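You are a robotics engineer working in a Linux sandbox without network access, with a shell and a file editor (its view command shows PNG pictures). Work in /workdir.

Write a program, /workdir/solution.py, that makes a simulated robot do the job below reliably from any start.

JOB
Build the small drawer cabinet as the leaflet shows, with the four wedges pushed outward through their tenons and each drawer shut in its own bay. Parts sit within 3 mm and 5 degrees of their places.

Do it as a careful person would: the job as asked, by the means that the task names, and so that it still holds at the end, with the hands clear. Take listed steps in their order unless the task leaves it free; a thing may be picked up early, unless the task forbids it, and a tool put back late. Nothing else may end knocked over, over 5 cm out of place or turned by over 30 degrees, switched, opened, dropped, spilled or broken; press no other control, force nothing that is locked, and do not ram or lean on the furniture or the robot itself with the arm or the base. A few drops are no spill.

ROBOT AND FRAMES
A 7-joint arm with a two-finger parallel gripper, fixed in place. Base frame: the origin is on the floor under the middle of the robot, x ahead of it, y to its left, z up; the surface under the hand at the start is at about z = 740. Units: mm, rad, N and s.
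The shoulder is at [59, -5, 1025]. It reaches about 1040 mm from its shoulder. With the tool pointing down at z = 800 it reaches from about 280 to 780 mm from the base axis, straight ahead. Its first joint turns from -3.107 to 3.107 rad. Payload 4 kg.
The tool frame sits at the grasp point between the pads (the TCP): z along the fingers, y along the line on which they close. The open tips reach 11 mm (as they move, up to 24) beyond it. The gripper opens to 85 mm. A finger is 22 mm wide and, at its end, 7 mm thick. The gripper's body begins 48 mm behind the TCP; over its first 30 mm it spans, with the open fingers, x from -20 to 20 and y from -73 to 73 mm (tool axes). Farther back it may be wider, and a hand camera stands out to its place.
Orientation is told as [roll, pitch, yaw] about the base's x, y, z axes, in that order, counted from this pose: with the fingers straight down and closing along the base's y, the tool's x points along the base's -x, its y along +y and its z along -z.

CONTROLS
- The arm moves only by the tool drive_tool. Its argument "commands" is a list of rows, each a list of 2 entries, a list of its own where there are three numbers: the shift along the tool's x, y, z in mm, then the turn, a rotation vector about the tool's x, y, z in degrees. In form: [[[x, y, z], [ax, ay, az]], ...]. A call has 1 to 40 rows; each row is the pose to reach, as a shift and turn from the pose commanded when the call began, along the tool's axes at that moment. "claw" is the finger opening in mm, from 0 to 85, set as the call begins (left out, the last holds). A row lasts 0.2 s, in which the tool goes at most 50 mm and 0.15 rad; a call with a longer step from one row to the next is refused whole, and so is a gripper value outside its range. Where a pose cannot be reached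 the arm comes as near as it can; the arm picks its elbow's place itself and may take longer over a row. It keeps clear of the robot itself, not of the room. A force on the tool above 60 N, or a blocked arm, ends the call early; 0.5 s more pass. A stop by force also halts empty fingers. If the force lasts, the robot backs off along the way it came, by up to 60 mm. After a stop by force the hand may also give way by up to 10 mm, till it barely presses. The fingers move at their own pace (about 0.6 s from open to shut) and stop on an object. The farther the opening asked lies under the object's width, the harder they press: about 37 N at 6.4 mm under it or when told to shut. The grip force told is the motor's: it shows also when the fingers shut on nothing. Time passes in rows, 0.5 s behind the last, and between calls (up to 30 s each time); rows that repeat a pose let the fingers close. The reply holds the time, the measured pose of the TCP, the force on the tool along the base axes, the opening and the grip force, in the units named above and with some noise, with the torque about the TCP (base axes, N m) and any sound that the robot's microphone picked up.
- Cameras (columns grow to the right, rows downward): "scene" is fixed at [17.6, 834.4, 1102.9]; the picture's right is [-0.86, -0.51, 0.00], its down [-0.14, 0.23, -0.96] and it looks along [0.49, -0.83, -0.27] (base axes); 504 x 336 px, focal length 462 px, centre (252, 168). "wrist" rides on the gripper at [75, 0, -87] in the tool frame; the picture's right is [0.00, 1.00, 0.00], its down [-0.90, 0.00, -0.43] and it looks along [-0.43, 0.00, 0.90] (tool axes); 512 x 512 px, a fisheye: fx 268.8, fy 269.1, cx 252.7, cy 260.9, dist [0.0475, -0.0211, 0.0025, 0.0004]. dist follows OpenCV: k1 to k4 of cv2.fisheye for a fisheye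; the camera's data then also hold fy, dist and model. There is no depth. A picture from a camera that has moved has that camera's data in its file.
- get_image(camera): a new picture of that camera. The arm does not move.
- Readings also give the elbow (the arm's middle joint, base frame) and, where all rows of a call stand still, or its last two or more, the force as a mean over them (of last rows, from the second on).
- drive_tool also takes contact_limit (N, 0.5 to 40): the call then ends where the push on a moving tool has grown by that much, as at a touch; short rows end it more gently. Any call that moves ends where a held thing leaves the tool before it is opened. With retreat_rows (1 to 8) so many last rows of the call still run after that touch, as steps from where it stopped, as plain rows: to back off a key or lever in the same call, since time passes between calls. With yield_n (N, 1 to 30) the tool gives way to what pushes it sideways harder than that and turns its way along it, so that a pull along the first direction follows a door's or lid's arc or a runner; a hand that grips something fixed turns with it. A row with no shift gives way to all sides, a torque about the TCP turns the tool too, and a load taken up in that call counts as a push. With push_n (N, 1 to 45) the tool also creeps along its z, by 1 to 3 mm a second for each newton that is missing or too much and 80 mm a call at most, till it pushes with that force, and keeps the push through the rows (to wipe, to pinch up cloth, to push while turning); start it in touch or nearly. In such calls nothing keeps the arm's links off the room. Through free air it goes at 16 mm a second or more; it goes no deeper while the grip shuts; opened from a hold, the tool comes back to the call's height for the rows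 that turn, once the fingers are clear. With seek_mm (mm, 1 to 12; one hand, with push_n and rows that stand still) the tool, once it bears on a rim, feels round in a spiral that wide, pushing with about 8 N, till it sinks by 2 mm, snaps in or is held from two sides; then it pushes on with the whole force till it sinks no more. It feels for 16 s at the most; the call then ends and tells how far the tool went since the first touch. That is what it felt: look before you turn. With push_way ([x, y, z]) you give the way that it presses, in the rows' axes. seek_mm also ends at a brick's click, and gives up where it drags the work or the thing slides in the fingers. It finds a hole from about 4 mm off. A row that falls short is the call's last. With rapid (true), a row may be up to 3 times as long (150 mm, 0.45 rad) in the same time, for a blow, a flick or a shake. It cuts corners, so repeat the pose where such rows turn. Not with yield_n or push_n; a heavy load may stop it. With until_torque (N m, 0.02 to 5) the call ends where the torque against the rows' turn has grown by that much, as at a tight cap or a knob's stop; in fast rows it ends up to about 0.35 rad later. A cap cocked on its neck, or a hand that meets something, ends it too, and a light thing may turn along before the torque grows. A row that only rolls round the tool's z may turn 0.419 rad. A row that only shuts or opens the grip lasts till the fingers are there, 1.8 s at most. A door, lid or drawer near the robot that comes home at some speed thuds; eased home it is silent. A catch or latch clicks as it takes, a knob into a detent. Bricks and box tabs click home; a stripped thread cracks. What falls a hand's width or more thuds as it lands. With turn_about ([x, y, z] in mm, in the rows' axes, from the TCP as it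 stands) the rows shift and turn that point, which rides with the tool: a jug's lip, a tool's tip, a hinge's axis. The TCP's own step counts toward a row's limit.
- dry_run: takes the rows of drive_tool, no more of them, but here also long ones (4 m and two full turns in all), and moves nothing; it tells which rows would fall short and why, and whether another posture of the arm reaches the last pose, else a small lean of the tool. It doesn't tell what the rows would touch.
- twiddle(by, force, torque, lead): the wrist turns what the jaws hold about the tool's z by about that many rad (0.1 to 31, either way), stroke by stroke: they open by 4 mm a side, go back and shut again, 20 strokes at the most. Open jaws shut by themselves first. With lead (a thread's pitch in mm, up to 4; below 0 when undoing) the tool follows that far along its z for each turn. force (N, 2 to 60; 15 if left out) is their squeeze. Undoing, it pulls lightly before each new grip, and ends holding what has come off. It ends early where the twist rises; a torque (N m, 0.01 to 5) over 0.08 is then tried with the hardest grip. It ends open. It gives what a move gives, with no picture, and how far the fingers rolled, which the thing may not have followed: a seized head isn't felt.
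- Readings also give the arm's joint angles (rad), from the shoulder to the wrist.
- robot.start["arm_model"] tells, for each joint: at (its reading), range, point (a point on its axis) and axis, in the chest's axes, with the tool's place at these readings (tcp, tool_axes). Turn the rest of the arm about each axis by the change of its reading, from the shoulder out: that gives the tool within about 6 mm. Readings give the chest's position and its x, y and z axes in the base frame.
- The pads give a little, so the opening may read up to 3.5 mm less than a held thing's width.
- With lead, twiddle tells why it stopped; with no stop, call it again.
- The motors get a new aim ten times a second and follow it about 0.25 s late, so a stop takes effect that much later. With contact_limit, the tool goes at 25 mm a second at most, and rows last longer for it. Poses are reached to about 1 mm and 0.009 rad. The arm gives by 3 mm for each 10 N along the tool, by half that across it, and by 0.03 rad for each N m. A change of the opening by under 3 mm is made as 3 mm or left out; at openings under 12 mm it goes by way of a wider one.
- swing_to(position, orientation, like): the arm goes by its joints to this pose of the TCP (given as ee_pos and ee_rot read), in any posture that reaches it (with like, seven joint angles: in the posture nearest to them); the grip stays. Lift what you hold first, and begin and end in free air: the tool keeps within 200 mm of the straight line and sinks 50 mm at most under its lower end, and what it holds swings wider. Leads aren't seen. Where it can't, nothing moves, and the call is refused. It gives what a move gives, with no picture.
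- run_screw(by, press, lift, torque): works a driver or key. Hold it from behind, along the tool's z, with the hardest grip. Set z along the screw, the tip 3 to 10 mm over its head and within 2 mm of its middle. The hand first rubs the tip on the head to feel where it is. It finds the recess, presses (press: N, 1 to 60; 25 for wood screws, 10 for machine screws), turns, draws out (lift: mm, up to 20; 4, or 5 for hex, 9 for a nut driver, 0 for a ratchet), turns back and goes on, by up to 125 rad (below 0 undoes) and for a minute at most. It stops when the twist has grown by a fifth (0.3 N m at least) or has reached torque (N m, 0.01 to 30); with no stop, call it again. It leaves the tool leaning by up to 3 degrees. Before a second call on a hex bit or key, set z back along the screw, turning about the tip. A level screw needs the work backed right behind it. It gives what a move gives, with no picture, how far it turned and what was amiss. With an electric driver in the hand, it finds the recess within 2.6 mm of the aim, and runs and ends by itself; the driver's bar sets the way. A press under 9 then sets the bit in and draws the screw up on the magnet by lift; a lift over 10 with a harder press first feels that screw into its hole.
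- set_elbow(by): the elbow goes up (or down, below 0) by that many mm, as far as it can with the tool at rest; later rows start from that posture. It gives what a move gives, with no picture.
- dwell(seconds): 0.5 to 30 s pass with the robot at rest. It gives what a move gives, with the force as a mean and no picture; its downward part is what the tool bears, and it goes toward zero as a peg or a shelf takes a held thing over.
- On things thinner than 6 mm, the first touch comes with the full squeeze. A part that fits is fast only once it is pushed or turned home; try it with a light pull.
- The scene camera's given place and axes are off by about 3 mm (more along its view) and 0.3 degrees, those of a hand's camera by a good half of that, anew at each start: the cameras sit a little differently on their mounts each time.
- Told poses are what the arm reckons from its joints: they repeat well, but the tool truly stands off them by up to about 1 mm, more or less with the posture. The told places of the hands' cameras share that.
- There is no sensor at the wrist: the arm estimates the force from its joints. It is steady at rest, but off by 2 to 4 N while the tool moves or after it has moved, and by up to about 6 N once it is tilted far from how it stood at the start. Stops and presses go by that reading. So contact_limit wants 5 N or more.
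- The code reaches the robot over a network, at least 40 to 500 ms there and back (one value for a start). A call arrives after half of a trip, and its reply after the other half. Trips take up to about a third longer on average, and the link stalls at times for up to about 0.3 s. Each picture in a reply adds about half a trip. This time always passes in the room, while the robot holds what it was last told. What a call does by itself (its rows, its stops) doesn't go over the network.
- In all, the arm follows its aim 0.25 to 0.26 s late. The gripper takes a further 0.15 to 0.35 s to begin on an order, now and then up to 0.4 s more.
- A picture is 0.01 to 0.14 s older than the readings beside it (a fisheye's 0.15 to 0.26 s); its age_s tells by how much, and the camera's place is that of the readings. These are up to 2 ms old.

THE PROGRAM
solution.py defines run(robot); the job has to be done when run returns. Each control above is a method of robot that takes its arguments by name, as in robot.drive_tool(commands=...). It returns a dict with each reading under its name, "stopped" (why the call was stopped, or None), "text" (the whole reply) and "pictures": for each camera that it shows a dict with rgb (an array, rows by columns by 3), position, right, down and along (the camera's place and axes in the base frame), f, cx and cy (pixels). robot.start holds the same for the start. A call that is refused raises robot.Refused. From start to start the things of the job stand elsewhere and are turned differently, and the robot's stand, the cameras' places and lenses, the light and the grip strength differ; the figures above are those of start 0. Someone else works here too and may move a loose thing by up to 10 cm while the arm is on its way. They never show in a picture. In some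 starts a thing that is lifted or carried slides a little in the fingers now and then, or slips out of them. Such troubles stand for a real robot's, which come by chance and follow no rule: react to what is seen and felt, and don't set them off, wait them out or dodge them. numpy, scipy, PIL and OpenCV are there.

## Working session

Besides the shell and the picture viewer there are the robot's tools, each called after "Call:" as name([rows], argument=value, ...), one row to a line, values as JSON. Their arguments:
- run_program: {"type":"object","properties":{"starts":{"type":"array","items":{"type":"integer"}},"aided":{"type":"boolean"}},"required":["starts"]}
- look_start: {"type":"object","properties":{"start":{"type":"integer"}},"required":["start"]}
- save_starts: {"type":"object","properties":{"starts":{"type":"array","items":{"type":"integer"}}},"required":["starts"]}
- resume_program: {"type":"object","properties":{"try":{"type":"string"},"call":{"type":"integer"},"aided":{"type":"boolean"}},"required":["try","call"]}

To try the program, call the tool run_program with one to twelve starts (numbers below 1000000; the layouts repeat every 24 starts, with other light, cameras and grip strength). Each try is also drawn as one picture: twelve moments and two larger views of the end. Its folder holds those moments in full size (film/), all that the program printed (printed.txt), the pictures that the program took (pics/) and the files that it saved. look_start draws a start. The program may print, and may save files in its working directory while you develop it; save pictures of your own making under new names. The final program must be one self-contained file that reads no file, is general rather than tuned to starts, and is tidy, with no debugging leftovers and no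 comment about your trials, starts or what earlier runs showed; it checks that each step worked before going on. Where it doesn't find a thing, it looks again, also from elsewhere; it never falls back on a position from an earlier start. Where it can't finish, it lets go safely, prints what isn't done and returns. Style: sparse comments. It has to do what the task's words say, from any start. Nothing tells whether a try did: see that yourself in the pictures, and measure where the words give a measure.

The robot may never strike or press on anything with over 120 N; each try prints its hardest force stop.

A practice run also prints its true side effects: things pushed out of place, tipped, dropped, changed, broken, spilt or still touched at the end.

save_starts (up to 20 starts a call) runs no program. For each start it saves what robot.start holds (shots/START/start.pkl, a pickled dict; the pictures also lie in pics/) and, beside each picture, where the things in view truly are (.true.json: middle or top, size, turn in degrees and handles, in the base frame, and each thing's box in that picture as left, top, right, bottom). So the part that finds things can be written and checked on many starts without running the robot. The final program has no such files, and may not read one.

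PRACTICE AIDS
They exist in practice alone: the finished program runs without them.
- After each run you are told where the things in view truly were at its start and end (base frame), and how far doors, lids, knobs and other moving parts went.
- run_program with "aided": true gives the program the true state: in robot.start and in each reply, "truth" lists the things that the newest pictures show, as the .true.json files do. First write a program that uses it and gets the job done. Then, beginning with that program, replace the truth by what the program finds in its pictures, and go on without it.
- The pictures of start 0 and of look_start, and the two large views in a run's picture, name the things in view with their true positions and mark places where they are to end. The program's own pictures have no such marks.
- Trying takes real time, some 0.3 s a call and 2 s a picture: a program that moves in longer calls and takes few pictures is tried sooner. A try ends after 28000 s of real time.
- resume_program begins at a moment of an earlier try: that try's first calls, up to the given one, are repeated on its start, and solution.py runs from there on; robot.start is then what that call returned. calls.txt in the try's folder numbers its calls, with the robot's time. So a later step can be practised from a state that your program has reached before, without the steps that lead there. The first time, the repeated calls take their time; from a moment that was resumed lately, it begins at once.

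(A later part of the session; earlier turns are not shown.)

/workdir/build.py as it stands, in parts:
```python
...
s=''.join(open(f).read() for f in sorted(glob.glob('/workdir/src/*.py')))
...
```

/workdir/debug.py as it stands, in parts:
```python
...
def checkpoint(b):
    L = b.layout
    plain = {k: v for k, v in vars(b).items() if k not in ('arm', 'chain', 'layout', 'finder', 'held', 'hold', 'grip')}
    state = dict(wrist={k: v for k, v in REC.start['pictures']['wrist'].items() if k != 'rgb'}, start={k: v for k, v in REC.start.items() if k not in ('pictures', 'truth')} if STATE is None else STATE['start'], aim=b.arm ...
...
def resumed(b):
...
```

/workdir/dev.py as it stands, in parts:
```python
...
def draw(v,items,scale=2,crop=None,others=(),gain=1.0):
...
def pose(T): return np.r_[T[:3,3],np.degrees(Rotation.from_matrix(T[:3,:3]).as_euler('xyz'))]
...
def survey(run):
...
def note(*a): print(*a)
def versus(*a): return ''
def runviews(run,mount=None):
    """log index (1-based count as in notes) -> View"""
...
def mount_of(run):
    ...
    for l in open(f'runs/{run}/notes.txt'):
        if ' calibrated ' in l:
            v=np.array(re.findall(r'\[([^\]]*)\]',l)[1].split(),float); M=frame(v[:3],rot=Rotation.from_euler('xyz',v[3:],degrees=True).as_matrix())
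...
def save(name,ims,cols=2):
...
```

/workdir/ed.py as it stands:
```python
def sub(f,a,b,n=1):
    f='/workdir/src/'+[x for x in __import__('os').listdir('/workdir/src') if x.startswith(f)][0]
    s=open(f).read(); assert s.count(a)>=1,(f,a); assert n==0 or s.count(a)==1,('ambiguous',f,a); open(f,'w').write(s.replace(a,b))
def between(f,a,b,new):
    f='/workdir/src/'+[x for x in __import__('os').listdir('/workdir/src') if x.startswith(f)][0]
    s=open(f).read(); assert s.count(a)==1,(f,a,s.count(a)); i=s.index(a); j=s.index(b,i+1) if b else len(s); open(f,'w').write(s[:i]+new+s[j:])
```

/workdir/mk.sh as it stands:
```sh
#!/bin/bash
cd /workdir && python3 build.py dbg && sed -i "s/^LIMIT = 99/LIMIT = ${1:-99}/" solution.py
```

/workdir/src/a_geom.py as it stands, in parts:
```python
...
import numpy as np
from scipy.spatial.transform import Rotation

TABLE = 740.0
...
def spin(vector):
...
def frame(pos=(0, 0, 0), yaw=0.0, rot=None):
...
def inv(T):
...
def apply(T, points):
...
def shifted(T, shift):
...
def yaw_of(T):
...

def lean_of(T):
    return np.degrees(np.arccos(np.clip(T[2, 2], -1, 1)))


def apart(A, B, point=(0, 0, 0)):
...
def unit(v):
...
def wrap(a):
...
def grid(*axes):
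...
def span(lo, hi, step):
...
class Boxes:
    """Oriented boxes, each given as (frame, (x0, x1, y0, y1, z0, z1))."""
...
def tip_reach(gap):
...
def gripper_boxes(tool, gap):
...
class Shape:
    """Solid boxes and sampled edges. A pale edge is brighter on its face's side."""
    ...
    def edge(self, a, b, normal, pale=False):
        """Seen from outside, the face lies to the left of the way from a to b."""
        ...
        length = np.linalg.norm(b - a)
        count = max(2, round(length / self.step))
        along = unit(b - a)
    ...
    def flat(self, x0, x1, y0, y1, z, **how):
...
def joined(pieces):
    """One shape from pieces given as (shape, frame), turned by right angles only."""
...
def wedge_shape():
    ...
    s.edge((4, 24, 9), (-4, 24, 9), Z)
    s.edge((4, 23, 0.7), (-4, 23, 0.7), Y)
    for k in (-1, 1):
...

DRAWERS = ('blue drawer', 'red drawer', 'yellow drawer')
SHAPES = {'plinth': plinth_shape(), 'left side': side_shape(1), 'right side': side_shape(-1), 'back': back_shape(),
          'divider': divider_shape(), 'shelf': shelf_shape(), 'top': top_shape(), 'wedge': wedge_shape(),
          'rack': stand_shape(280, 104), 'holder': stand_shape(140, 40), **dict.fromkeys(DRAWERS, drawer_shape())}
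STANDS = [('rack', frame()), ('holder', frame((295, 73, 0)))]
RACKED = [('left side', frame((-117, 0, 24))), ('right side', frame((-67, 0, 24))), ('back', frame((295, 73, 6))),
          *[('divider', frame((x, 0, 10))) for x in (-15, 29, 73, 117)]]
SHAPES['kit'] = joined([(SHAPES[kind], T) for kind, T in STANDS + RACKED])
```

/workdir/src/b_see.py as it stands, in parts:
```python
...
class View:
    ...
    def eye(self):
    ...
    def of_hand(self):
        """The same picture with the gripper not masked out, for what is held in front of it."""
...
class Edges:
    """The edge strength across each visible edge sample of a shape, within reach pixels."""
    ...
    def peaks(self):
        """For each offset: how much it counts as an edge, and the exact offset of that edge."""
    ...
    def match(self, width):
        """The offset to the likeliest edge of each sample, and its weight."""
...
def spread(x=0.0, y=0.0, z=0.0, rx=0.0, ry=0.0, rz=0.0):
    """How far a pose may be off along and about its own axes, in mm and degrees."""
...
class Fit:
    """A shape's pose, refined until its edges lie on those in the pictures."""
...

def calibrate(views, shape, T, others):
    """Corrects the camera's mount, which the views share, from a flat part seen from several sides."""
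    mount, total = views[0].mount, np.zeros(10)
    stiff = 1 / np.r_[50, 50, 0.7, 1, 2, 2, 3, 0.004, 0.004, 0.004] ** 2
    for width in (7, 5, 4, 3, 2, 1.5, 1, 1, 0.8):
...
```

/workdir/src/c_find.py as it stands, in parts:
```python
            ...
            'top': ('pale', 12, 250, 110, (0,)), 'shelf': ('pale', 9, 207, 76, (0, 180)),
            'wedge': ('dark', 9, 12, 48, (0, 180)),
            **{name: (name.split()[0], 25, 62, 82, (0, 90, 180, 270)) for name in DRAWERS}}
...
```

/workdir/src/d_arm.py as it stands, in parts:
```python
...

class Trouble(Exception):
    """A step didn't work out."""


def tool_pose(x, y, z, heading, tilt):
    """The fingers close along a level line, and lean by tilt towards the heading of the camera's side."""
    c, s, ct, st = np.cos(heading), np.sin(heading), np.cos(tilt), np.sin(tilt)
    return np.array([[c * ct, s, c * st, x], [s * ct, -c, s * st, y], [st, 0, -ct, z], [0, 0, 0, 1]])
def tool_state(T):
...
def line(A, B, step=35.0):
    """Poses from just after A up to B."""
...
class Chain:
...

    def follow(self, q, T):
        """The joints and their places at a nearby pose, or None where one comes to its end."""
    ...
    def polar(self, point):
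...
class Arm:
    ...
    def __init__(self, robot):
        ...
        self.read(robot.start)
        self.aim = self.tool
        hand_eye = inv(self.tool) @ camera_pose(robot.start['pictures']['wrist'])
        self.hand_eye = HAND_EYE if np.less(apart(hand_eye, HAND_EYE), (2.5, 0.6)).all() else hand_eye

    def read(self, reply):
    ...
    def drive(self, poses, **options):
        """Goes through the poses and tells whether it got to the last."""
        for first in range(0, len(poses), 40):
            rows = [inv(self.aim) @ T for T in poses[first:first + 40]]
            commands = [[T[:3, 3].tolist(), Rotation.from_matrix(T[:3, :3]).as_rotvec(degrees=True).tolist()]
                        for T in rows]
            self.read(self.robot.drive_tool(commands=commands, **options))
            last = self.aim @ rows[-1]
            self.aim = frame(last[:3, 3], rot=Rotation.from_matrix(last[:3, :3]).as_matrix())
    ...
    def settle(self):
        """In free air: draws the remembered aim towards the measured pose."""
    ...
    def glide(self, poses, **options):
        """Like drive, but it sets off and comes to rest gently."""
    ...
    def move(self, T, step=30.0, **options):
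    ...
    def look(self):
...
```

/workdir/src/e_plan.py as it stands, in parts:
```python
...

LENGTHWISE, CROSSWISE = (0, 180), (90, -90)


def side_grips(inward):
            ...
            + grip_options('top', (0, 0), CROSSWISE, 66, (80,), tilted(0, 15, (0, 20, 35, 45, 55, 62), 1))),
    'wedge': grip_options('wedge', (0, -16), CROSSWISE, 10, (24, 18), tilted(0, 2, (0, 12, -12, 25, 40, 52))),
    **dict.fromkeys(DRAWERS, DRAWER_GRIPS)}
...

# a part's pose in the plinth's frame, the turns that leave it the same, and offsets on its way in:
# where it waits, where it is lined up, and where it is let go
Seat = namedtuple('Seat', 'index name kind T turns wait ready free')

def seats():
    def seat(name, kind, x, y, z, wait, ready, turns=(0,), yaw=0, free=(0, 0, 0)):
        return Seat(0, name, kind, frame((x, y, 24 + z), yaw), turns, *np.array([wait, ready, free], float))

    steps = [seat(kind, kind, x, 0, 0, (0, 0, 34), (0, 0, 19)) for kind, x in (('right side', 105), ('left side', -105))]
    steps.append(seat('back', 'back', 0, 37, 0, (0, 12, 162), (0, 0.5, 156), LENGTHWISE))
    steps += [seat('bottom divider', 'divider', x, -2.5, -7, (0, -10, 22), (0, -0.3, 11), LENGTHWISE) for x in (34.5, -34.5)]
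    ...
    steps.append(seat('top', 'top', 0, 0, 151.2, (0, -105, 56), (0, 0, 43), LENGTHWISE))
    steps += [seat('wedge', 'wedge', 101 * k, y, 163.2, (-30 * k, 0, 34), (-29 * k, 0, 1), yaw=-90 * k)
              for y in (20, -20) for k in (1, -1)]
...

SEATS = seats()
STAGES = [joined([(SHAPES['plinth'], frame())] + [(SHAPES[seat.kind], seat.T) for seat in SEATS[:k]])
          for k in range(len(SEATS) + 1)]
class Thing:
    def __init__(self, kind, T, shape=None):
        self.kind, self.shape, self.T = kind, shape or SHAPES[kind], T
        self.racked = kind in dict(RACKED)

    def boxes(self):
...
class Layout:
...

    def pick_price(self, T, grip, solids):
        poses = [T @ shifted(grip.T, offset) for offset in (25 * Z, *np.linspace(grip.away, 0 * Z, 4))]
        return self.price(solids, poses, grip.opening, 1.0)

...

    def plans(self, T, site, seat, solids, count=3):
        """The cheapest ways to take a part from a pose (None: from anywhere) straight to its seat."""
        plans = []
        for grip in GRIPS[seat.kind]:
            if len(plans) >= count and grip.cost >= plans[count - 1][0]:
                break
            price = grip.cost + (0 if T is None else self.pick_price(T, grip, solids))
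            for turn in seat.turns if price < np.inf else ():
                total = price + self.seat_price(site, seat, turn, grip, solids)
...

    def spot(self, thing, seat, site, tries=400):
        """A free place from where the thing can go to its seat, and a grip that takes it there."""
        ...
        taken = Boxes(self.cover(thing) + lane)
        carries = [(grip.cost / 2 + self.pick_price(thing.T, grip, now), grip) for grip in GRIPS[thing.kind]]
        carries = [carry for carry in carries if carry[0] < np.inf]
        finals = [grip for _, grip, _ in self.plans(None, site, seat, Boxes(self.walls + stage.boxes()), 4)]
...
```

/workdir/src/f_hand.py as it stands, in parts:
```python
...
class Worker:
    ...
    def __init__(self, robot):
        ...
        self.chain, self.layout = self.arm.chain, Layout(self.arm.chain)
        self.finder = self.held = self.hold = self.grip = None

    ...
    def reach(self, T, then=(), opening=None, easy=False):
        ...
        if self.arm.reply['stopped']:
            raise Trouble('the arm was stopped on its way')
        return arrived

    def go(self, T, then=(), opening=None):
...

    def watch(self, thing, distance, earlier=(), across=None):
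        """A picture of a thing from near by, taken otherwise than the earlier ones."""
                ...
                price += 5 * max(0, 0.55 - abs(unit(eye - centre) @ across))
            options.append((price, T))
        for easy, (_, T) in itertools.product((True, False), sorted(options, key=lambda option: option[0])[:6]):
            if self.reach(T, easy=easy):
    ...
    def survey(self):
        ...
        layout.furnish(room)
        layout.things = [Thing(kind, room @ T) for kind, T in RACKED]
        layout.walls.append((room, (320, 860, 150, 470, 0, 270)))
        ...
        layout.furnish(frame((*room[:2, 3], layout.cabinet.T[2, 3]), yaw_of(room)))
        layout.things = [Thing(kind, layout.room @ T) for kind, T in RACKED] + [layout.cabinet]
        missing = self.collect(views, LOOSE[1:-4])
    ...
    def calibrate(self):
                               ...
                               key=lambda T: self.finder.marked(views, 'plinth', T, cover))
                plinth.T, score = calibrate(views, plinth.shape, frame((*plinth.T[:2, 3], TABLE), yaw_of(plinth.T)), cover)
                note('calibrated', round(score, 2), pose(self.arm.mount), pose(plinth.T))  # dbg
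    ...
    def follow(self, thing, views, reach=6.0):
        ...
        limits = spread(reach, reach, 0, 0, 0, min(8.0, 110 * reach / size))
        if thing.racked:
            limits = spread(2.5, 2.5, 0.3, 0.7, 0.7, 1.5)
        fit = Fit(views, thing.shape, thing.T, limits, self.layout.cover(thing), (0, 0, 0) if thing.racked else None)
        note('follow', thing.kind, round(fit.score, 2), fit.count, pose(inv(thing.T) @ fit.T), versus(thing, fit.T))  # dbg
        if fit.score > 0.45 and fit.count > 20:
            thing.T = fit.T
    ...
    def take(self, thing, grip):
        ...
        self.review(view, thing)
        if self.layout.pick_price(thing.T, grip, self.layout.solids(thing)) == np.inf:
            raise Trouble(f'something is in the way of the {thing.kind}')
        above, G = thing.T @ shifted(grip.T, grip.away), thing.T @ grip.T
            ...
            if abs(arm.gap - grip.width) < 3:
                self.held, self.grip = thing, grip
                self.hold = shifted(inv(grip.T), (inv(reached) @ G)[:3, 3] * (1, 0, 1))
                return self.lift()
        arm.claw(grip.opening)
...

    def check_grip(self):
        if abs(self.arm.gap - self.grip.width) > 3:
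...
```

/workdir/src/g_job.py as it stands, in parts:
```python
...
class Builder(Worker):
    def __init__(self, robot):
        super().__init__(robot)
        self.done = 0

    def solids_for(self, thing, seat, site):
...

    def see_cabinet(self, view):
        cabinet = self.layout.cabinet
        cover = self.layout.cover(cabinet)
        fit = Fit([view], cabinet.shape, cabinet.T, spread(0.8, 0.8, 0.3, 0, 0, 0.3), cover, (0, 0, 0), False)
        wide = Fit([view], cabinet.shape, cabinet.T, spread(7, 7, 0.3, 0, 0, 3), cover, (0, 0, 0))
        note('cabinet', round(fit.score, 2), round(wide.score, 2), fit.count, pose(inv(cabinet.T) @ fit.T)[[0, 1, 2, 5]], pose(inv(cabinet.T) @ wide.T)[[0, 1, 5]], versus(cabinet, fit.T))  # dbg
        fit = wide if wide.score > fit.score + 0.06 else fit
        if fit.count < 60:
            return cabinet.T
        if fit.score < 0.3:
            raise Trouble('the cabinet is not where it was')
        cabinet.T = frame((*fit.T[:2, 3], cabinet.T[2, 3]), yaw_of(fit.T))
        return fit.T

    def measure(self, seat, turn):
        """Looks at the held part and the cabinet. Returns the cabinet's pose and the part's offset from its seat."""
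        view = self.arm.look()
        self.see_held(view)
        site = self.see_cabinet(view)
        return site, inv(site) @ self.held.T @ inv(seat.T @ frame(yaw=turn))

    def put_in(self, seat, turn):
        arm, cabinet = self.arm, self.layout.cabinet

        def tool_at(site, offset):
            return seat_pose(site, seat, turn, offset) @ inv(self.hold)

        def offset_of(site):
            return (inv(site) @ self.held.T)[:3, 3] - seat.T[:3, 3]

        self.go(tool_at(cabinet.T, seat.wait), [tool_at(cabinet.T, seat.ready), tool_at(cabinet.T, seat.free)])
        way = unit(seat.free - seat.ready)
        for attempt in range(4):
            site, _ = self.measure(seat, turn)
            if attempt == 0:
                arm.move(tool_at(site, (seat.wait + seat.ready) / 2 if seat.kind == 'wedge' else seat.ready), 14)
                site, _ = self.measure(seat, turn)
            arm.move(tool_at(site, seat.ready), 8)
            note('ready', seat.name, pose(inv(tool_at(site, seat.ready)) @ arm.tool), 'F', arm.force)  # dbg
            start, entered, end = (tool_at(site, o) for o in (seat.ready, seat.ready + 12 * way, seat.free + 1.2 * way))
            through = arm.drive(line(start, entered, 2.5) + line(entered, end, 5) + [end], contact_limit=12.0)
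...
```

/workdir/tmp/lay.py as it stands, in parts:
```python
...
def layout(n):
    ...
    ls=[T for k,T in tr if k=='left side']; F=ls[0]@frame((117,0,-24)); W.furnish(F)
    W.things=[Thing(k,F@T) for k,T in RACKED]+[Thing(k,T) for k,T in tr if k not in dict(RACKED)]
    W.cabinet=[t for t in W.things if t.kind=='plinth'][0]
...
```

```bash
cd /workdir && cat > tmp/held.py <<'E'
from dev import *
import re
def helds(run):
    """(kind, seat name, view, grip T, note line) for each held measurement"""
    V,L=runviews(run,mount_of(run)); out=[]; cur=None
    for l in open(f'runs/{run}/notes.txt'):
        m=re.match(r'\[(\d+) \d+\] == (.*?) \[(.*?)\]',l)
        if m: cur=(m[2],tool_pose(*np.array(m[3].split(),float)))
        m=re.match(r'\[(\d+) \d+\] fetch ',l)
        if m: cur=None
        m=re.match(r'\[(\d+) \d+\] held (.*?) \d',l)
        if m and cur and int(m[1]) in V:
            kind=m[2]; g=min(GRIPS[kind],key=lambda g:sum(apart(g.T,cur[1])))
            out.append((kind,cur[0],V[int(m[1])],g,int(m[1]),l))
    return out
if __name__=='__main__':
    ims=[]; seen=set()
    for run in ('017_start9','017_start1'):
        for kind,name,v,g,i,l in helds(run):
            key=(kind,tuple(tool_state(g.T).round(1)))
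            if kind in('back','divider','wedge') and key not in seen and len(ims)<8:
                seen.add(key); print(run,i,key)
                im=draw(v.of_hand(),[(SHAPES[kind],v.tool@inv(g.T))],2,None,gripper_boxes(v.tool,v.gap),1.4)
                ims.append(im[100:900,350:670])
    save('tmp/a.png',ims,4)
E
./r tmp/held.py
```

```text
017_start9 66 ('back', (np.float64(-29.3), np.float64(0.0), np.float64(121.5), np.float64(3.1), np.float64(-0.3)))
017_start9 83 ('divider', (np.float64(-0.0), np.float64(-25.0), np.float64(44.5), np.float64(1.6), np.float64(0.6)))
017_start9 134 ('divider', (np.float64(0.0), np.float64(0.0), np.float64(43.5), np.float64(1.6), np.float64(0.0)))
017_start9 205 ('wedge', (np.float64(0.0), np.float64(-16.0), np.float64(26.5), np.float64(-1.6), np.float64(0.0)))
017_start9 254 ('wedge', (np.float64(0.0), np.float64(-16.0), np.float64(26.5), np.float64(1.6), np.float64(0.0)))
```

View /workdir/tmp/a.png

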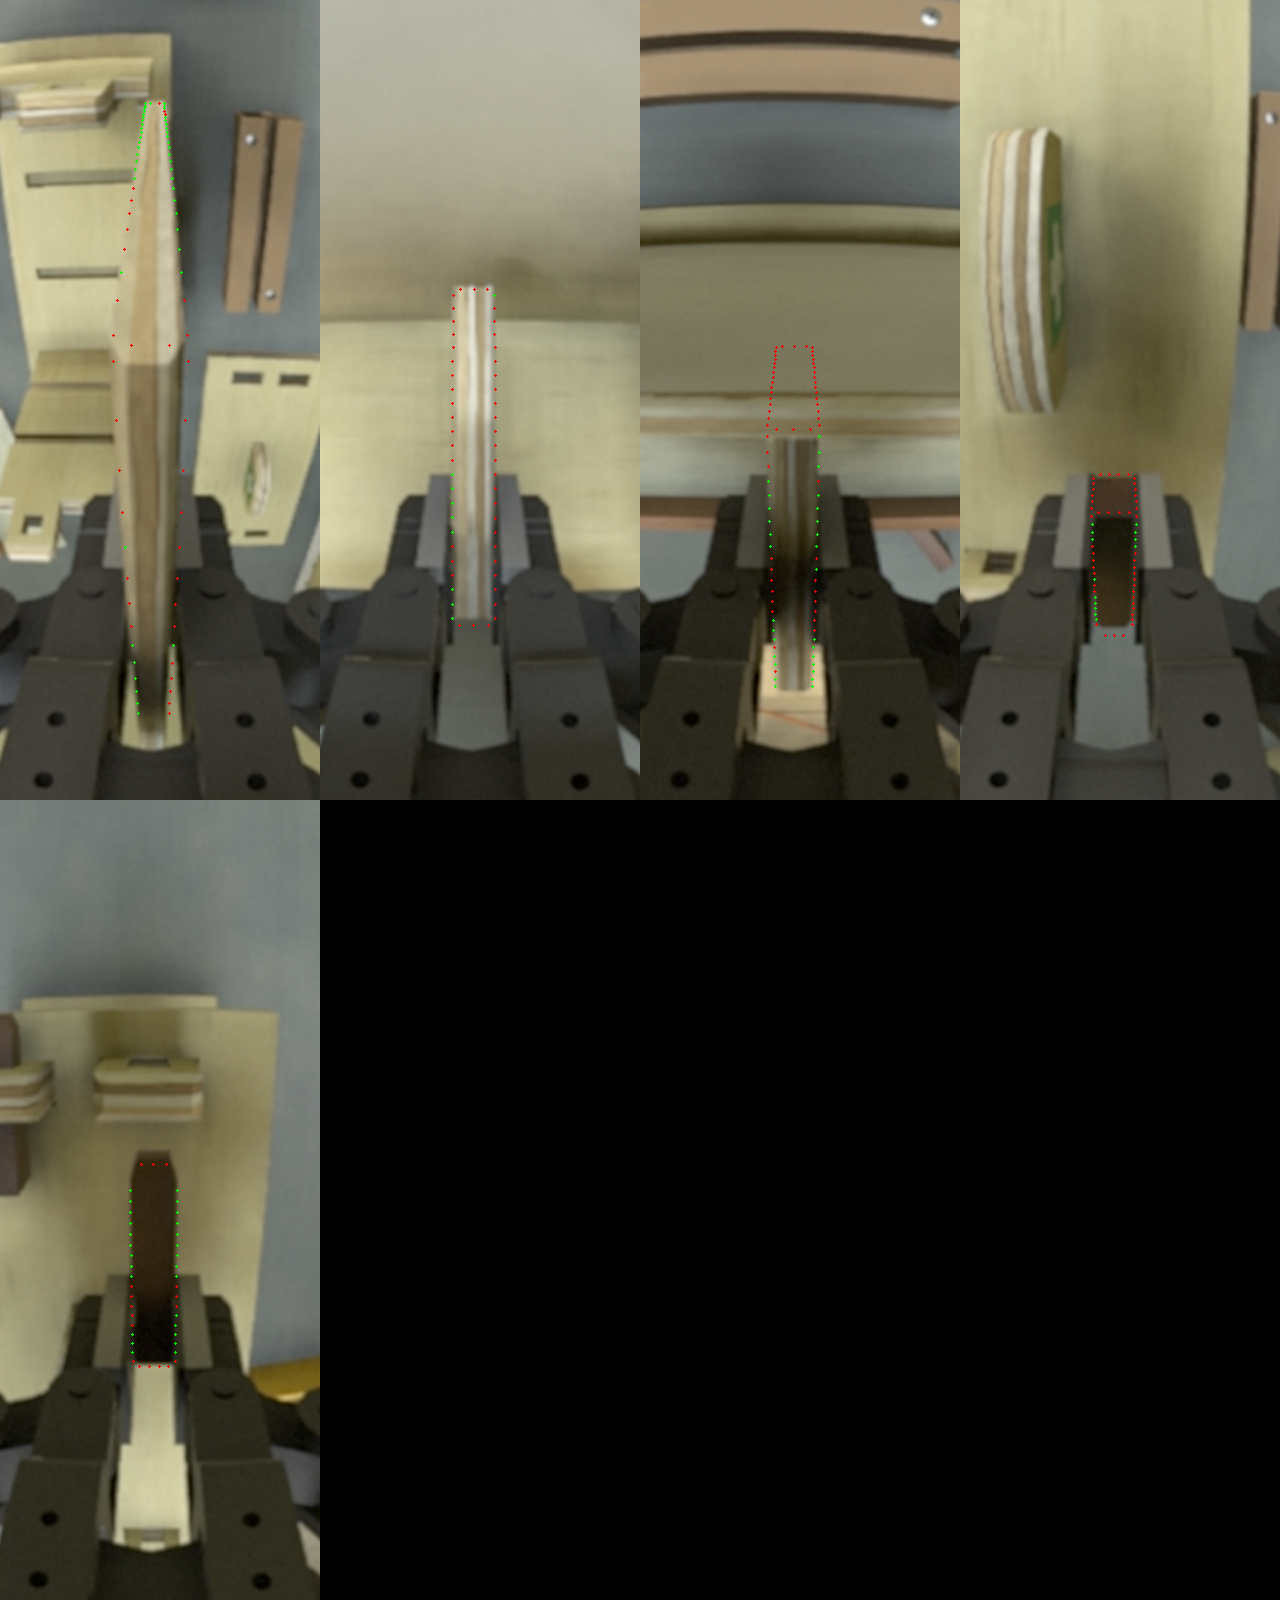

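```bash
cd /workdir && cp -r src tmp/src_017 && cat > tmp/e1.py <<'E'
from ed import *
sub('a','count = max(2, round(length / self.step))','count = max(4, round(length / self.step))')
sub('a',"s.edge((4, 23, 0.7), (-4, 23, 0.7), Y)","s.edge((4, 24, 0.7), (-4, 24, 0.7), Y)")
sub('a',"DRAWERS = ('blue drawer'",'''def end_shapes(kind, axis, corners):
    """The edges across a board's thickness, each as a shape of its own."""
    ends = []
    for corner in corners:
        end, half = Shape(*SHAPES[kind].boxes, step=0.6), axis * (SHAPES[kind].hi @ axis - 1)
        end.edge(corner - half, corner + half, unit(np.sign(corner - SHAPES[kind].middle)))
        ends.append(end)
    return ends


DRAWERS = ('blue drawer\'''')
sub('a',"SHAPES['kit'] = joined([(SHAPES[kind], T) for kind, T in STANDS + RACKED])","""SHAPES['kit'] = joined([(SHAPES[kind], T) for kind, T in STANDS + RACKED])
ENDS = {'back': end_shapes('back', Y, grid((-103.5, 103.5), [0], [0])),
        'divider': end_shapes('divider', X, grid([0], (-36, 36), (0, 49)))}""")
# calibration with a known height
sub('b','def calibrate(views, shape, T, others):','def calibrate(views, shape, T, height_doubt, others):')
sub('b','np.r_[50, 50, 0.7, 1,','np.r_[50, 50, height_doubt, 1,')
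# arm
sub('d','''                self.aim = self.tool
                return False
        return True
''','''                self.aim = self.halt([start] + poses[first:first + 40])
                return False
        return True

    def halt(self, poses):
        """The aim after a stop: on the poses' line, as far along as the tool got."""
        way = [T for A, B in zip(poses, poses[1:]) for T in line(A, B, 0.3 if apart(A, self.tool)[0] < 12 else 50)]
        nearest = min(way, key=lambda T: np.linalg.norm((T - self.tool)[:3, 3]))
        return nearest if np.less(apart(nearest, self.tool), (2.5, 1.5)).all() else self.tool
''')
sub('d','''            rows = [inv(self.aim) @ T for T in poses[first:first + 40]]
''','''            start = self.aim
            rows = [inv(start) @ T for T in poses[first:first + 40]]
''')
sub('d','last = self.aim @ rows[-1]','last = start @ rows[-1]')
# plans
sub('e',"""    'wedge': grip_options('wedge', (0, -16), CROSSWISE, 10, (24, 18), tilted(0, 2, (0, 12, -12, 25, 40, 52))),""",
"""    'wedge': (grip_options('wedge', (0, -16), [90], 10, (24, 18), tilted(0, 2, (0, 12, -12, 25, 40, 52)))
              + grip_options('wedge', (0, -16), [-90], 10, (24, 18), tilted(0, 2, (0, 12, 25, 40, 52), CARRY_ONLY))),""")
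sub('e',"LENGTHWISE, CROSSWISE = (0, 180), (90, -90)\n","LENGTHWISE, CROSSWISE = (0, 180), (90, -90)\nCARRY_ONLY = 10.0\n")
sub('e',"""# a part's pose in the plinth's frame, the turns""",'''
def pusher(gap, y, z, tilt, cost):
    """A way to push a drawer, with the fingertips' leading corner at y, z in the drawer's frame."""
    T = tool_pose(0, 0, 0, -np.pi / 2, np.radians(tilt))
    return Grip(shifted(T, (0, y, z) - apply(T, (-11, 0, tip_reach(gap)))), -62 * Y, gap, gap, cost)


PUSHERS = [pusher(26, -39, 18, -36, 0), pusher(26, -39, 16, -30, 0.3), pusher(26, -39, 20, -45, 0.6),
           *[pusher(0, -55, 14, tilt, 1.5) for tilt in (-16, -22, -30)]]

# a part's pose in the plinth's frame, the turns''')
sub('e',"(0, 12, 162), (0, 0.5, 156)","(0, 12, 164), (0, -0.7, 159)")
sub('e',"(-30 * k, 0, 34), (-29 * k, 0, 1)","(-35 * k, 0, 34), (-34 * k, 0, 0)")
sub('e',"""    def pick_price(self, T, grip, solids):""","""    def pick_price(self, T, grip, solids, least=1.0):""")
sub('e',"return self.price(solids, poses, grip.opening, 1.0)","return self.price(solids, poses, grip.opening, least)")
sub('e','''        plans = []
        for grip in GRIPS[seat.kind]:
            if len(plans) >= count and grip.cost >= plans[count - 1][0]:
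''','''        plans = []
        if seat.kind in DRAWERS and not self.pushers(site, seat, solids):
            return plans
        for grip in GRIPS[seat.kind]:
            if grip.cost >= (plans[count - 1][0] if len(plans) >= count else np.inf) or grip.cost >= CARRY_ONLY:
''')
sub('e','''    def plans(self, T, site''','''    def pushers(self, site, seat, solids):
        """The ways to shut a drawer, the cheapest first."""
        prices = [grip.cost + self.price(solids, [site @ seat.T @ shifted(grip.T, offset)
                                                  for offset in np.linspace(grip.away, -3 * Y, 4)], grip.width, 0.8)
                  for grip in PUSHERS]
        return [PUSHERS[k] for k in np.argsort(prices) if prices[k] < np.inf]

    def plans(self, T, site''')
sub('e',"carries = [(grip.cost / 2 + self.pick_price","carries = [(grip.cost % CARRY_ONLY / 2 + self.pick_price")
sub('e',"""        self.racked = kind in dict(RACKED)
""","""        self.racked = racked
""")
sub('e',"def __init__(self, kind, T, shape=None):","def __init__(self, kind, T, shape=None, racked=False):")
sub('f',"layout.things = [Thing(kind, room @ T) for kind, T in RACKED]","layout.things = [Thing(kind, room @ T, racked=True) for kind, T in RACKED]")
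sub('f',"layout.things = [Thing(kind, layout.room @ T) for kind, T in RACKED]","layout.things = [Thing(kind, layout.room @ T, racked=True) for kind, T in RACKED]")
E
./r tmp/e1.py; sed -i 's/W.things=\[Thing(k,F@T) for k,T in RACKED\]/W.things=[Thing(k,F@T,racked=True) for k,T in RACKED]/' tmp/lay.py
python3 - <<'E'
import pickle
L=pickle.load(open('/workdir/runs/017_start9/log.pkl','rb'))
print(L[35][2].keys()); print(L[35][2]['text'][:900])
import glob
for r in glob.glob('/workdir/runs/01[5-7]*/log.pkl'):
    for n,kw,d in pickle.load(open(r,'rb')):
        t=d.get('text','')
        if 'sound' in t.lower() or 'heard' in t.lower(): print(r,[l for l in t.splitlines() if 'sound' in l.lower() or 'heard' in l.lower()])
E
```

```text
dict_keys(['stopped', 'text', 'clock', 'ee_pos', 'ee_rot', 'force', 'torque', 'finger_gap', 'grasp_force', 'joint angles', 'elbow', "joints allow a turn about the tool's z of", 'chest position', 'chest axes', 'truth', 'pictures'])
clock: 83.2
ee_pos: [580.2, 240.6, 934.2]
ee_rot: [0.002, 0.002, -0.771]
force: [0.1, -1.1, 2.4]
torque: [0.15, 0.12, 0.01]
finger_gap: 66.1
grasp_force: 31.0
joint angles: [0.71, 0.749, 0.564, 1.197, -0.391, 1.299, 2.204]
elbow: [283.1, 184.2, 1329.9]
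joints allow a turn about the tool's z of: [5.585, -1.571]
chest position: [0.0, -0.0, 1024.7]
chest axes: [[1.0, 0.0, 0.0001], [0.0, 1.0, 0.0], [-0.0001, 0.0, 1.0]]
/workdir/runs/016_start6/log.pkl ['heard: thud']
```

```bash
cd /workdir && cat > tmp/e2.py <<'E'
from ed import *
sub('a',"end.edge(corner - half, corner + half, unit(np.sign(corner - SHAPES[kind].middle)))","end.edge(corner - half, corner + half, Z if corner[2] else unit(corner))")
sub('a',"grid((-103.5, 103.5), [0], [0]))","grid((-103.5, 103.5), [0], (0, 151)))")
sub('f',"self.finder = self.held = self.hold = self.grip = None","self.finder = self.held = self.grip = self.origin = self.gripped = self.hold = self.ends = None")
sub('f',"""            raise Trouble('the arm was stopped on its way')
""","""            raise Trouble('the arm was stopped on its way')
        self.arm.settle()
""")
sub('f',"def watch(self, thing, distance, earlier=(), across=None):","def watch(self, thing, distance, earlier=(), across=None, side=None):")
sub('f',"""            options.append((price, T))
""","""            if side is not None:
                price += 4 * np.arccos(unit(eye - centre) @ unit(side))
            options.append((price, T))
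""")
between('f',"                plinth.T, score = calibrate(","    def follow(",'''                T, score = calibrate(views, plinth.shape, frame((*plinth.T[:2, 3], TABLE), yaw_of(plinth.T)), 0.7, cover)
                height = score > 0.55 and self.feel(apply(T, (0, -2.5, 24)))
                if height:
                    note('calibrated first', round(score, 2), pose(self.arm.mount), pose(T), height - 24)  # dbg
                    plinth.T, _ = calibrate(views, plinth.shape, frame((*T[:2, 3], height - 24), yaw_of(T)), 0.02, cover)
                    note('calibrated', round(score, 2), pose(self.arm.mount), pose(plinth.T))  # dbg
                    self.finder.depth_doubt = 0.0
                    return
            self.arm.mount[:] = np.eye(4)
        raise Trouble('the camera could not be checked against the plinth')

    def feel(self, point):
        """Touches a level surface near a point with the shut fingers. Returns its height, if it is there."""
        arm = self.arm
        touch = tool_pose(*point + Z * tip_reach(0), self.chain.polar(point)[1], 0)
        self.go(shifted(touch, 30 * Z), [touch], 0)
        arm.drive(line(arm.aim, shifted(touch, 7 * Z), 12))
        found = not arm.drive(line(arm.aim, shifted(touch, -9 * Z), 1.5), contact_limit=7.0)
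        first = arm.tool[2, 3]  # dbg
        arm.drive([shifted(arm.aim, -0.8 * Z)] * 2)
        height = arm.tool[2, 3] - tip_reach(0)
        note('felt', first - tip_reach(0), height, arm.force)  # dbg
        arm.move(shifted(touch, 50 * Z))
        return found and height

''')
sub('f',"""        if thing.racked:
            limits = spread(2.5, 2.5, 0.3, 0.7, 0.7, 1.5)
""","""        if thing.racked:
            limits = spread(9 if thing.kind == 'back' else 2.5, 2.5, 0.3, 0.7, 0.7, 1.5)
""")
sub('f',"if fit.score > 0.45 and fit.count > 20:","if fit.score > (0.33 if thing.racked else 0.45) and fit.count > 20:")
sub('f',"self.layout.solids(thing)) == np.inf:\n            raise Trouble(f'something","self.layout.solids(thing), -0.5) == np.inf:\n            raise Trouble(f'something")
sub('f',"""                self.held, self.grip = thing, grip
                self.hold = shifted(inv(grip.T), (inv(reached) @ G)[:3, 3] * (1, 0, 1))
""","""                self.held, self.grip, self.origin = thing, grip, thing.T
                self.hold = self.gripped = shifted(inv(grip.T), (inv(reached) @ G)[:3, 3] * (1, 0, 1))
                self.ends = self.see_ends(arm.look()) if thing.kind in ENDS else {}
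""")
between('f',"    def check_grip(self):",None,'''    def gripping(self):
        return self.held is not None and abs(self.arm.gap - self.grip.width) < 3

    def check_grip(self):
        if not self.gripping():
            raise Trouble(f'the {self.held.kind} has slipped out')

    def see_ends(self, view):
        """For each end of the held board that shows: how much of an edge there is, by offset."""
        cover = self.layout.cover(self.held) + gripper_boxes(view.tool, view.gap)
        found = [Edges(view.of_hand(), end, view.tool @ self.gripped, cover, 16) for end in ENDS[self.held.kind]]
        return {k: gaussian_filter1d(e.peaks()[0].mean(0), 1.5) for k, e in enumerate(found) if e.count > 3}

    def has_slid(self, view):
        """Whether an end of the held board shows elsewhere than in the last picture."""
        before, self.ends = self.ends, self.see_ends(view)
        slid = False
        for k in before.keys() & self.ends.keys():
            offsets = np.linspace(-16, 16, len(before[k]))
            alike = np.correlate(self.ends[k], before[k] * np.exp(-0.5 * (offsets / 6) ** 2), 'same')
            note('end', k, offsets[alike.argmax()], (alike[np.abs(offsets) <= 1].max() * 100).round(1), (alike.max() * 100).round(1), offsets[before[k].argmax()], before[k].max().round(2), offsets[self.ends[k].argmax()], self.ends[k].max().round(2))  # dbg
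            slid |= alike[np.abs(offsets) <= 1].max() < 0.25 * alike.max()
        return slid

    def see_held(self, view, reach=9.0):
        """Measures how the held thing lies in the fingers, which leave it free only in the plane of the pads."""
        self.check_grip()
        thing, closing = self.held, np.abs(self.grip.T[:3, 1]).round()
        T, pivot = view.tool @ self.gripped, inv(self.gripped)[:3, 3]
        cover = self.layout.cover(thing) + gripper_boxes(view.tool, view.gap)

        def fitted(shifts, turn, coarse):
            limits = spread(*np.where(closing, 0.6, shifts), *np.where(closing, turn, 0.25))
            return Fit([view.of_hand()], thing.shape, T, limits, cover, pivot, coarse)

        if thing.kind in ENDS or thing.kind == 'wedge':
            fit, wide = fitted((1.2, 1.2, 0), 0, False), fitted((0, reach, 0), 0, thing.kind == 'wedge')
        else:
            fit, wide = fitted(1.2, 0.8, False), fitted(reach, 9, True)
        note('held', thing.kind, round(fit.score, 2), round(wide.score, 2), fit.count, pose(inv(T) @ fit.T), pose(inv(T) @ wide.T), versus(thing, fit.T), 'nominal', versus(thing, T))  # dbg
        if thing.kind not in ENDS and wide.score > fit.score + 0.05:
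            fit, self.gripped = wide, inv(view.tool) @ wide.T
        thing.T = fit.T if fit.score > 0.25 else T
        self.hold = inv(view.tool) @ thing.T

    def let_go(self, way):
        arm, thing = self.arm, self.held
        thing.T, self.held = arm.tool @ self.hold, None
        arm.claw(release_opening(self.grip))
        arm.glide(line(arm.aim, shifted(arm.aim, way * 0.3), 8) + line(shifted(arm.aim, way * 0.3), shifted(arm.aim, way), 20))

    def set_down(self, T):
        arm, thing = self.arm, self.held
        self.go(shifted(T, Z * 45) @ inv(self.hold), [T @ inv(self.hold)])
        view = arm.look()
        self.see_held(view)
        self.review(view, thing)
        low = T @ inv(self.hold)
        arm.move(shifted(low, Z * 24), 15)
        arm.drive(line(arm.aim, shifted(low, -Z * 0.7), 4) + [shifted(low, -Z * 0.7)], contact_limit=12.0)
        self.let_go(self.grip.away)
        thing.T = T
''')
sub('f',"        self.let_go(self.grip.away)\n","        self.let_go(T[:3, :3] @ self.grip.away)\n")
sub('a',"from scipy.spatial.transform","from scipy.ndimage import gaussian_filter1d\nfrom scipy.spatial.transform")
between('g',"    def see_cabinet(self, view):",None,'''    def see_cabinet(self, view):
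        """The cabinet's pose by a close picture. Only a clear shift changes where it is held to be."""
        cabinet = self.layout.cabinet
        cover = self.layout.cover(cabinet)
        fit = Fit([view], cabinet.shape, cabinet.T, spread(0.9, 0.9, 0.3, 0, 0, 0.25), cover, (0, 0, 0), False)
        wide = Fit([view], cabinet.shape, cabinet.T, spread(13, 13, 0.3, 0, 0, 4), cover, (0, 0, 0))
        note('cabinet', round(fit.score, 2), round(wide.score, 2), fit.count, pose(inv(cabinet.T) @ fit.T)[[0, 1, 2, 5]], pose(inv(cabinet.T) @ wide.T)[[0, 1, 5]], versus(cabinet, fit.T))  # dbg
        if fit.count < 60:
            return cabinet.T
        if wide.score > fit.score + 0.1:
            fit, cabinet.T = wide, level(wide.T, cabinet.T)
        if fit.score < 0.3:
            raise Trouble('the cabinet is not where it was')
        return fit.T

    def overlook(self, thing, earlier=()):
        """Measures the cabinet from the front and above, looking at one of its parts."""
        cabinet = self.layout.cabinet
        view = self.watch(thing, 250, earlier, side=cabinet.T[:3, :3] @ (0, -0.6, 0.8))
        cover = self.layout.cover(cabinet)
        fit = Fit([view], cabinet.shape, cabinet.T, spread(10, 10, 0, 0, 0, 3), cover, (0, 0, 0))
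        note('overlook', round(fit.score, 2), fit.count, pose(inv(cabinet.T) @ fit.T)[[0, 1, 5]], versus(cabinet, fit.T))  # dbg
        if fit.score < 0.4:
            starts = [cabinet.T @ frame((x, y, 0), yaw) for x, y, yaw in grid(*[span(-100, 100, 40)] * 2, (-14, 0, 14))]
            fit = max((Fit([view], cabinet.shape, T, spread(22, 22, 0, 0, 0, 8), cover, (0, 0, 0)) for T in starts),
                      key=lambda fit: fit.score * (fit.count > 100))
            if fit.score < 0.4:
                raise Trouble('the cabinet is not where it was')
        cabinet.T = fit.T
        return view

    def measure(self):
        """Looks at the held part and the cabinet, and returns the cabinet's pose."""
        view = self.arm.look()
        self.see_held(view)
        if self.held.kind in ENDS and self.has_slid(view):
            note('SLID')  # dbg
            raise Trouble(f'the {self.held.kind} has slid in the fingers')
        return self.see_cabinet(view)

    def tool_for(self, site, T, turn):
        return site @ T @ frame(yaw=turn) @ inv(self.hold)

    def square_wedge(self, seat, site):
        """Lays the held wedge on the top and grips it afresh, so that it lies flat."""
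        arm = self.arm
        low = self.tool_for(site, shifted(seat.T, seat.ready), 0)
        arm.move(shifted(low, 12 * Z), 12)
        arm.drive(line(arm.aim, low, 3) + [low], contact_limit=7.0)
        T = arm.tool @ self.hold
        arm.claw(release_opening(self.grip))
        T = level(T, site @ seat.T)
        arm.drive([T @ self.grip.T] * 2)
        arm.claw(0)
        self.hold = self.gripped = shifted(inv(self.grip.T), (inv(arm.tool) @ T @ self.grip.T)[:3, 3] * (1, 0, 1))

    def push(self, seat, turn, site, poses, step, limit):
        """Takes the held part through poses in the plinth's frame. Returns how far it stays short of the last."""
        arm = self.arm
        lean = apply(arm.tool, self.hold[:3, 3]) - apply(shifted(arm.aim, (arm.tool - arm.aim)[:3, 3]), self.hold[:3, 3])
        stops = [arm.aim] + [shifted(self.tool_for(site, T, turn), -lean) for T in poses]
        rows = [T for A, B in zip(stops, stops[1:]) for T in line(A, B, step)]
        through = arm.drive(rows + rows[-1:], contact_limit=limit)
        site = self.measure()
        missing = (poses[-1] - inv(site) @ self.held.T)[:3, 3]
        note('pushed', through, 'F', arm.force, 'missing', missing, 'lean', lean, versus(self.held))  # dbg
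        return site, missing @ seat.way

    def put_in(self, seat, turn):
        arm, entry = self.arm, entry_poses(seat)
        wait, free = shifted(seat.T, seat.wait), shifted(seat.T, seat.free + 1.2 * seat.way)
        site = self.layout.cabinet.T
        self.go(self.tool_for(site, wait, turn), [self.tool_for(site, T, turn) for T in (entry[0], free)])
        site = self.measure()
        if seat.kind == 'wedge':
            self.square_wedge(seat, site)
        across = np.cross(seat.way, X if seat.kind != 'wedge' else Y)
        try:
            for a, b in ((0, 0), (0, 0), (1, 1), (-1, -1), (1, -1), (-1, 1)):
                poses = [shifted(T, 0.9 * (a * across + b * np.cross(across, seat.way))) for T in entry]
                arm.move(self.tool_for(site, poses[0], turn), 14)
                site, short = self.measure(), 0.0
                arm.move(self.tool_for(site, poses[0], turn), 8)
                note('ready', seat.name, pose(inv(self.tool_for(site, poses[0], turn)) @ arm.tool), 'F', arm.force)  # dbg
                if poses[1:]:
                    site, short = self.push(seat, turn, site, poses[1:], 2.0, 9.0)
                if short < 3:
                    site, short = self.push(seat, turn, site, [free], 4.5 if poses[1:] else 2.0, 12.0)
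                    if short < (9 if seat.kind == 'back' else 3):
                        return
                self.draw_out(seat, site)
            raise Trouble(f'the {seat.name} does not go in')
        except Trouble:
            self.draw_out(seat, site)
            arm.move(shifted(arm.aim, site[:3, :3] @ (seat.wait - seat.ready)), 14)
            raise

    def draw_out(self, seat, site):
        depth = ((inv(site) @ self.arm.tool @ self.hold)[:3, 3] - seat.T[:3, 3] - seat.ready) @ seat.way
        self.arm.move(shifted(self.arm.aim, -site[:3, :3] @ seat.way * max(depth, 0)), 6)

    def shut(self, drawer, seat):
        layout, arm = self.layout, self.arm
        site = layout.cabinet.T
        out = min(0.0, (inv(site) @ drawer.T)[1, 3] - seat.T[1, 3])
        for grip in layout.pushers(site, seat, layout.solids(drawer)):
            start, end = (site @ seat.T @ shifted(grip.T, Y * y) for y in (out - 24, 0.8))
            if self.reach(start, [end], grip.width):
                note('shut', tool_state(grip.T), grip.width, out)  # dbg
                arm.drive(line(arm.aim, end, 4) + [end], contact_limit=14.0)
                arm.move(shifted(end, -35 * site[:3, 1]), 12)
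                drawer.T = site @ seat.T
                return
        raise Trouble(f'the {seat.name} cannot be pushed shut')

    def out_by(self, thing, seat):
        """Looks at a part that was put in, and tells how far it is from its seat."""
        view = self.overlook(thing)
        site, cover = self.layout.cabinet.T, self.layout.cover(thing)
        home = site @ seat.T
        along = np.abs(seat.way @ seat.T[:3, :3])
        fit = Fit([view], thing.shape, home, spread(1, 1, 1, 0.7, 0.7, 0.7), cover, coarse=False)
        loose = Fit([view], thing.shape, shifted(home, -5 * site[:3, :3] @ seat.way), spread(*(1.5 + 7 * along), 4, 4, 1), cover)
        note('seated', seat.name, round(fit.score, 2), round(loose.score, 2), fit.count, pose(inv(home) @ fit.T), pose(inv(home) @ loose.T), versus(thing, home))  # dbg
        return 0.0

    def build(self, seat):
        layout = self.layout
        if not self.placed:
            thing, grip, turn = self.choose(seat)
            note('==', seat.name, tool_state(grip.T), grip.opening, turn)  # dbg
            self.take(thing, grip)
            self.put_in(seat, turn)
            self.placed = thing
            way = (0, -40, 30) if seat.kind in DRAWERS else (0, -14, 44) if seat.kind == 'shelf' else Z * max(grip.away[2], 45)
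            self.let_go(layout.cabinet.T[:3, :3] @ way)
        if seat.kind in DRAWERS:
            self.shut(self.placed, seat)
        self.out_by(self.placed, seat)
        layout.things.remove(self.placed)
        self.placed, self.done = None, self.done + 1
        layout.cabinet.shape = STAGES[self.done]

    def recover(self):
        """Gets the hand empty and clear after a step that failed."""
        arm, thing, layout = self.arm, self.held, self.layout
        if self.gripping():
            T = self.origin
            if thing.kind == 'divider':
                T = layout.stand(thing, self.grip)
                thing.racked = False
            self.set_down(T)
        elif thing:
            raise Failure(f'the {thing.kind} has fallen')
        if layout.cabinet:
            self.overlook(layout.cabinet)

    def insist(self, step, *args):
        for left in range(4, -1, -1):
            try:
                return step(*args)
            except (Trouble, self.arm.robot.Refused) as trouble:
                note('TROUBLE', trouble, traceback.format_exc().splitlines()[-4].strip())  # dbg
                if not left:
                    raise
                self.recover()

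    def work(self):
        if resumed(self): return self.assemble()  # dbg
        self.survey()
        self.insist(self.place_plinth)
        self.insist(self.lay_out)
        self.assemble()

    def assemble(self):
        while self.done < len(SEATS):
            if checkpoint(self): break  # dbg
            self.insist(self.build, SEATS[self.done])


def run(robot):
    builder = Builder(robot)
    builder.work()
''')
sub('g',"        self.done = 0\n","        self.done, self.placed = 0, None\n")
sub('d','''class Trouble(Exception):
    """A step didn't work out."""
''','''class Trouble(Exception):
    """A step didn't work out."""


class Failure(Exception):
    """The job can't go on."""
''')
sub('a',"def lean_of(T):","""def level(T, ground):
    \"\"\"T set level, at the height of another pose.\"\"\"
    return frame((*T[:2, 3], ground[2, 3]), yaw_of(T))


def lean_of(T):""")
sub('e',"Seat = namedtuple('Seat', 'index name kind T turns wait ready free')","Seat = namedtuple('Seat', 'index name kind T turns wait ready free way')")
sub('e',"        return Seat(0, name, kind, frame((x, y, 24 + z), yaw), turns, *np.array([wait, ready, free], float))",
"""        way = unit(np.subtract(free, ready)).round()
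        return Seat(0, name, kind, frame((x, y, 24 + z), yaw), turns, *np.array([wait, ready, free, way], float))""")
sub('e',"SEATS = seats()\n",'''def entry_poses(seat):
    """From where a part is lined up to where it is guided. The back goes in one corner after the other."""
    if seat.kind == 'back':
        steps = (-2, -0.7, 159, 2), (-2, -0.7, 151, 2), (1.8, -0.5, 151, 2), (1.8, -0.5, 143.5, 2), (0, -0.2, 138, 0)
        return [seat.T @ frame(step[:3], rot=spin(Y * np.radians(step[3]))) for step in steps]
    depths = (0, 18) if (seat.free - seat.ready) @ seat.way > 25 else (0,)
    return [shifted(seat.T, seat.ready + depth * seat.way) for depth in depths]


SEATS = seats()
''')
sub('e','''    def spot(self, thing''','''    def stand(self, thing, grip):
        """A free place for a held thing."""
        return self.spot(thing, [seat for seat in SEATS if seat.kind == thing.kind][-1], self.cabinet.T, grip=grip)[0]

    def spot(self, thing''')
sub('e',"def spot(self, thing, seat, site, tries=400):","def spot(self, thing, seat, site, tries=400, grip=None):")
sub('e',"        carries = [carry for carry in carries if carry[0] < np.inf]","        carries = [(0, grip)] if grip else [carry for carry in carries if carry[0] < np.inf]")
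sub('c',"            'wedge': ('dark', 9, 12, 48, (0, 180)),","            'wedge': ('dark', 9, 12, 48, (0, 180)), 'divider': ('brown', 25, 20, 72, (0,)),")
E
./r tmp/e2.py && sed -i "s/'held', 'hold', 'grip')/'held', 'hold', 'grip', 'origin', 'gripped', 'ends', 'placed')/" debug.py && sed -i "s/if ' calibrated ' in l:/if ' calibrated ' in l and 'first' not in l:/" dev.py && ./mk.sh && cat > tmp/feas.py <<'E'
from tmp.lay import *
for n in range(24):
    st,W=layout(n); c=W.cabinet
    if abs(wrap(np.radians(yaw_of(c.T)-yaw_of(W.room))))>2: c.T=c.T@frame(yaw=180)
    t=time.time(); print(n,'r%d'%W.chain.polar(c.T[:3,3])[0],round(W.site_price(c.T),1),[[PUSHERS.index(p) if 0 else round(np.degrees(tool_state(p.T)[4])) for p in W.pushers(c.T,s,Boxes(W.walls+W.furniture+Thing('plinth',c.T,STAGES[s.index]).boxes()))][:2] for s in SEATS[-3:]],round(time.time()-t,1))
E
./r tmp/feas.py
```

```text
1873 lines
0 r462 inf [[], [], []] 0.0
1 r502 6.1 [[-22], [-36, -30], [-36, -30]] 0.3
2 r547 5.9 [[-22, -30], [-30, -36], [-36, -30]] 0.4
3 r565 inf [[-30, -22], [-36, -30], [-36, -30]] 0.4
4 r600 8.1 [[-36, -30], [-36, -30], [-36, -30]] 0.4
5 r576 7.3 [[-30, -36], [-30, -36], [-36, -30]] 0.3
6 r553 5.2 [[-30, -22], [-36, -30], [-36, -30]] 0.3
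7 r395 inf [[], [], []] 0.0
8 r565 5.9 [[-30, -22], [-36, -30], [-36, -30]] 0.4
9 r545 5.6 [[-22, -30], [-30, -22], [-36, -30]] 0.3
10 r582 5.9 [[-36, -30], [-36, -30], [-36, -30]] 0.4
11 r576 7.7 [[-30, -36], [-36, -30], [-36, -30]] 0.4
12 r482 inf [[], [-22], [-36, -30]] 0.0
13 r553 6.2 [[-30, -22], [-30, -22], [-30, -36]] 0.3
14 r566 6.2 [[-30, -22], [-36, -30], [-36, -30]] 0.4
15 r511 5.3 [[-22, -30], [-36, -30], [-36, -30]] 0.3
16 r582 8.7 [[-30, -36], [-36, -30], [-36, -30]] 0.4
17 r536 5.2 [[-22], [-30, -36], [-36, -30]] 0.3
18 r589 5.8 [[-36, -30], [-36, -30], [-36, -30]] 0.3
19 r612 12.6 [[-36, -30], [-36, -30], [-36, -30]] 0.4
20 r558 5.9 [[-30, -22], [-30, -36], [-36, -30]] 0.4
21 r626 10.3 [[-36, -30], [-36, -30], [-36, -30]] 0.4
22 r547 5.8 [[-30, -22], [-36, -30], [-36, -30]] 0.3
23 r566 10.6 [[-30, -36], [-36, -30], [-36, -30]] 0.3
```

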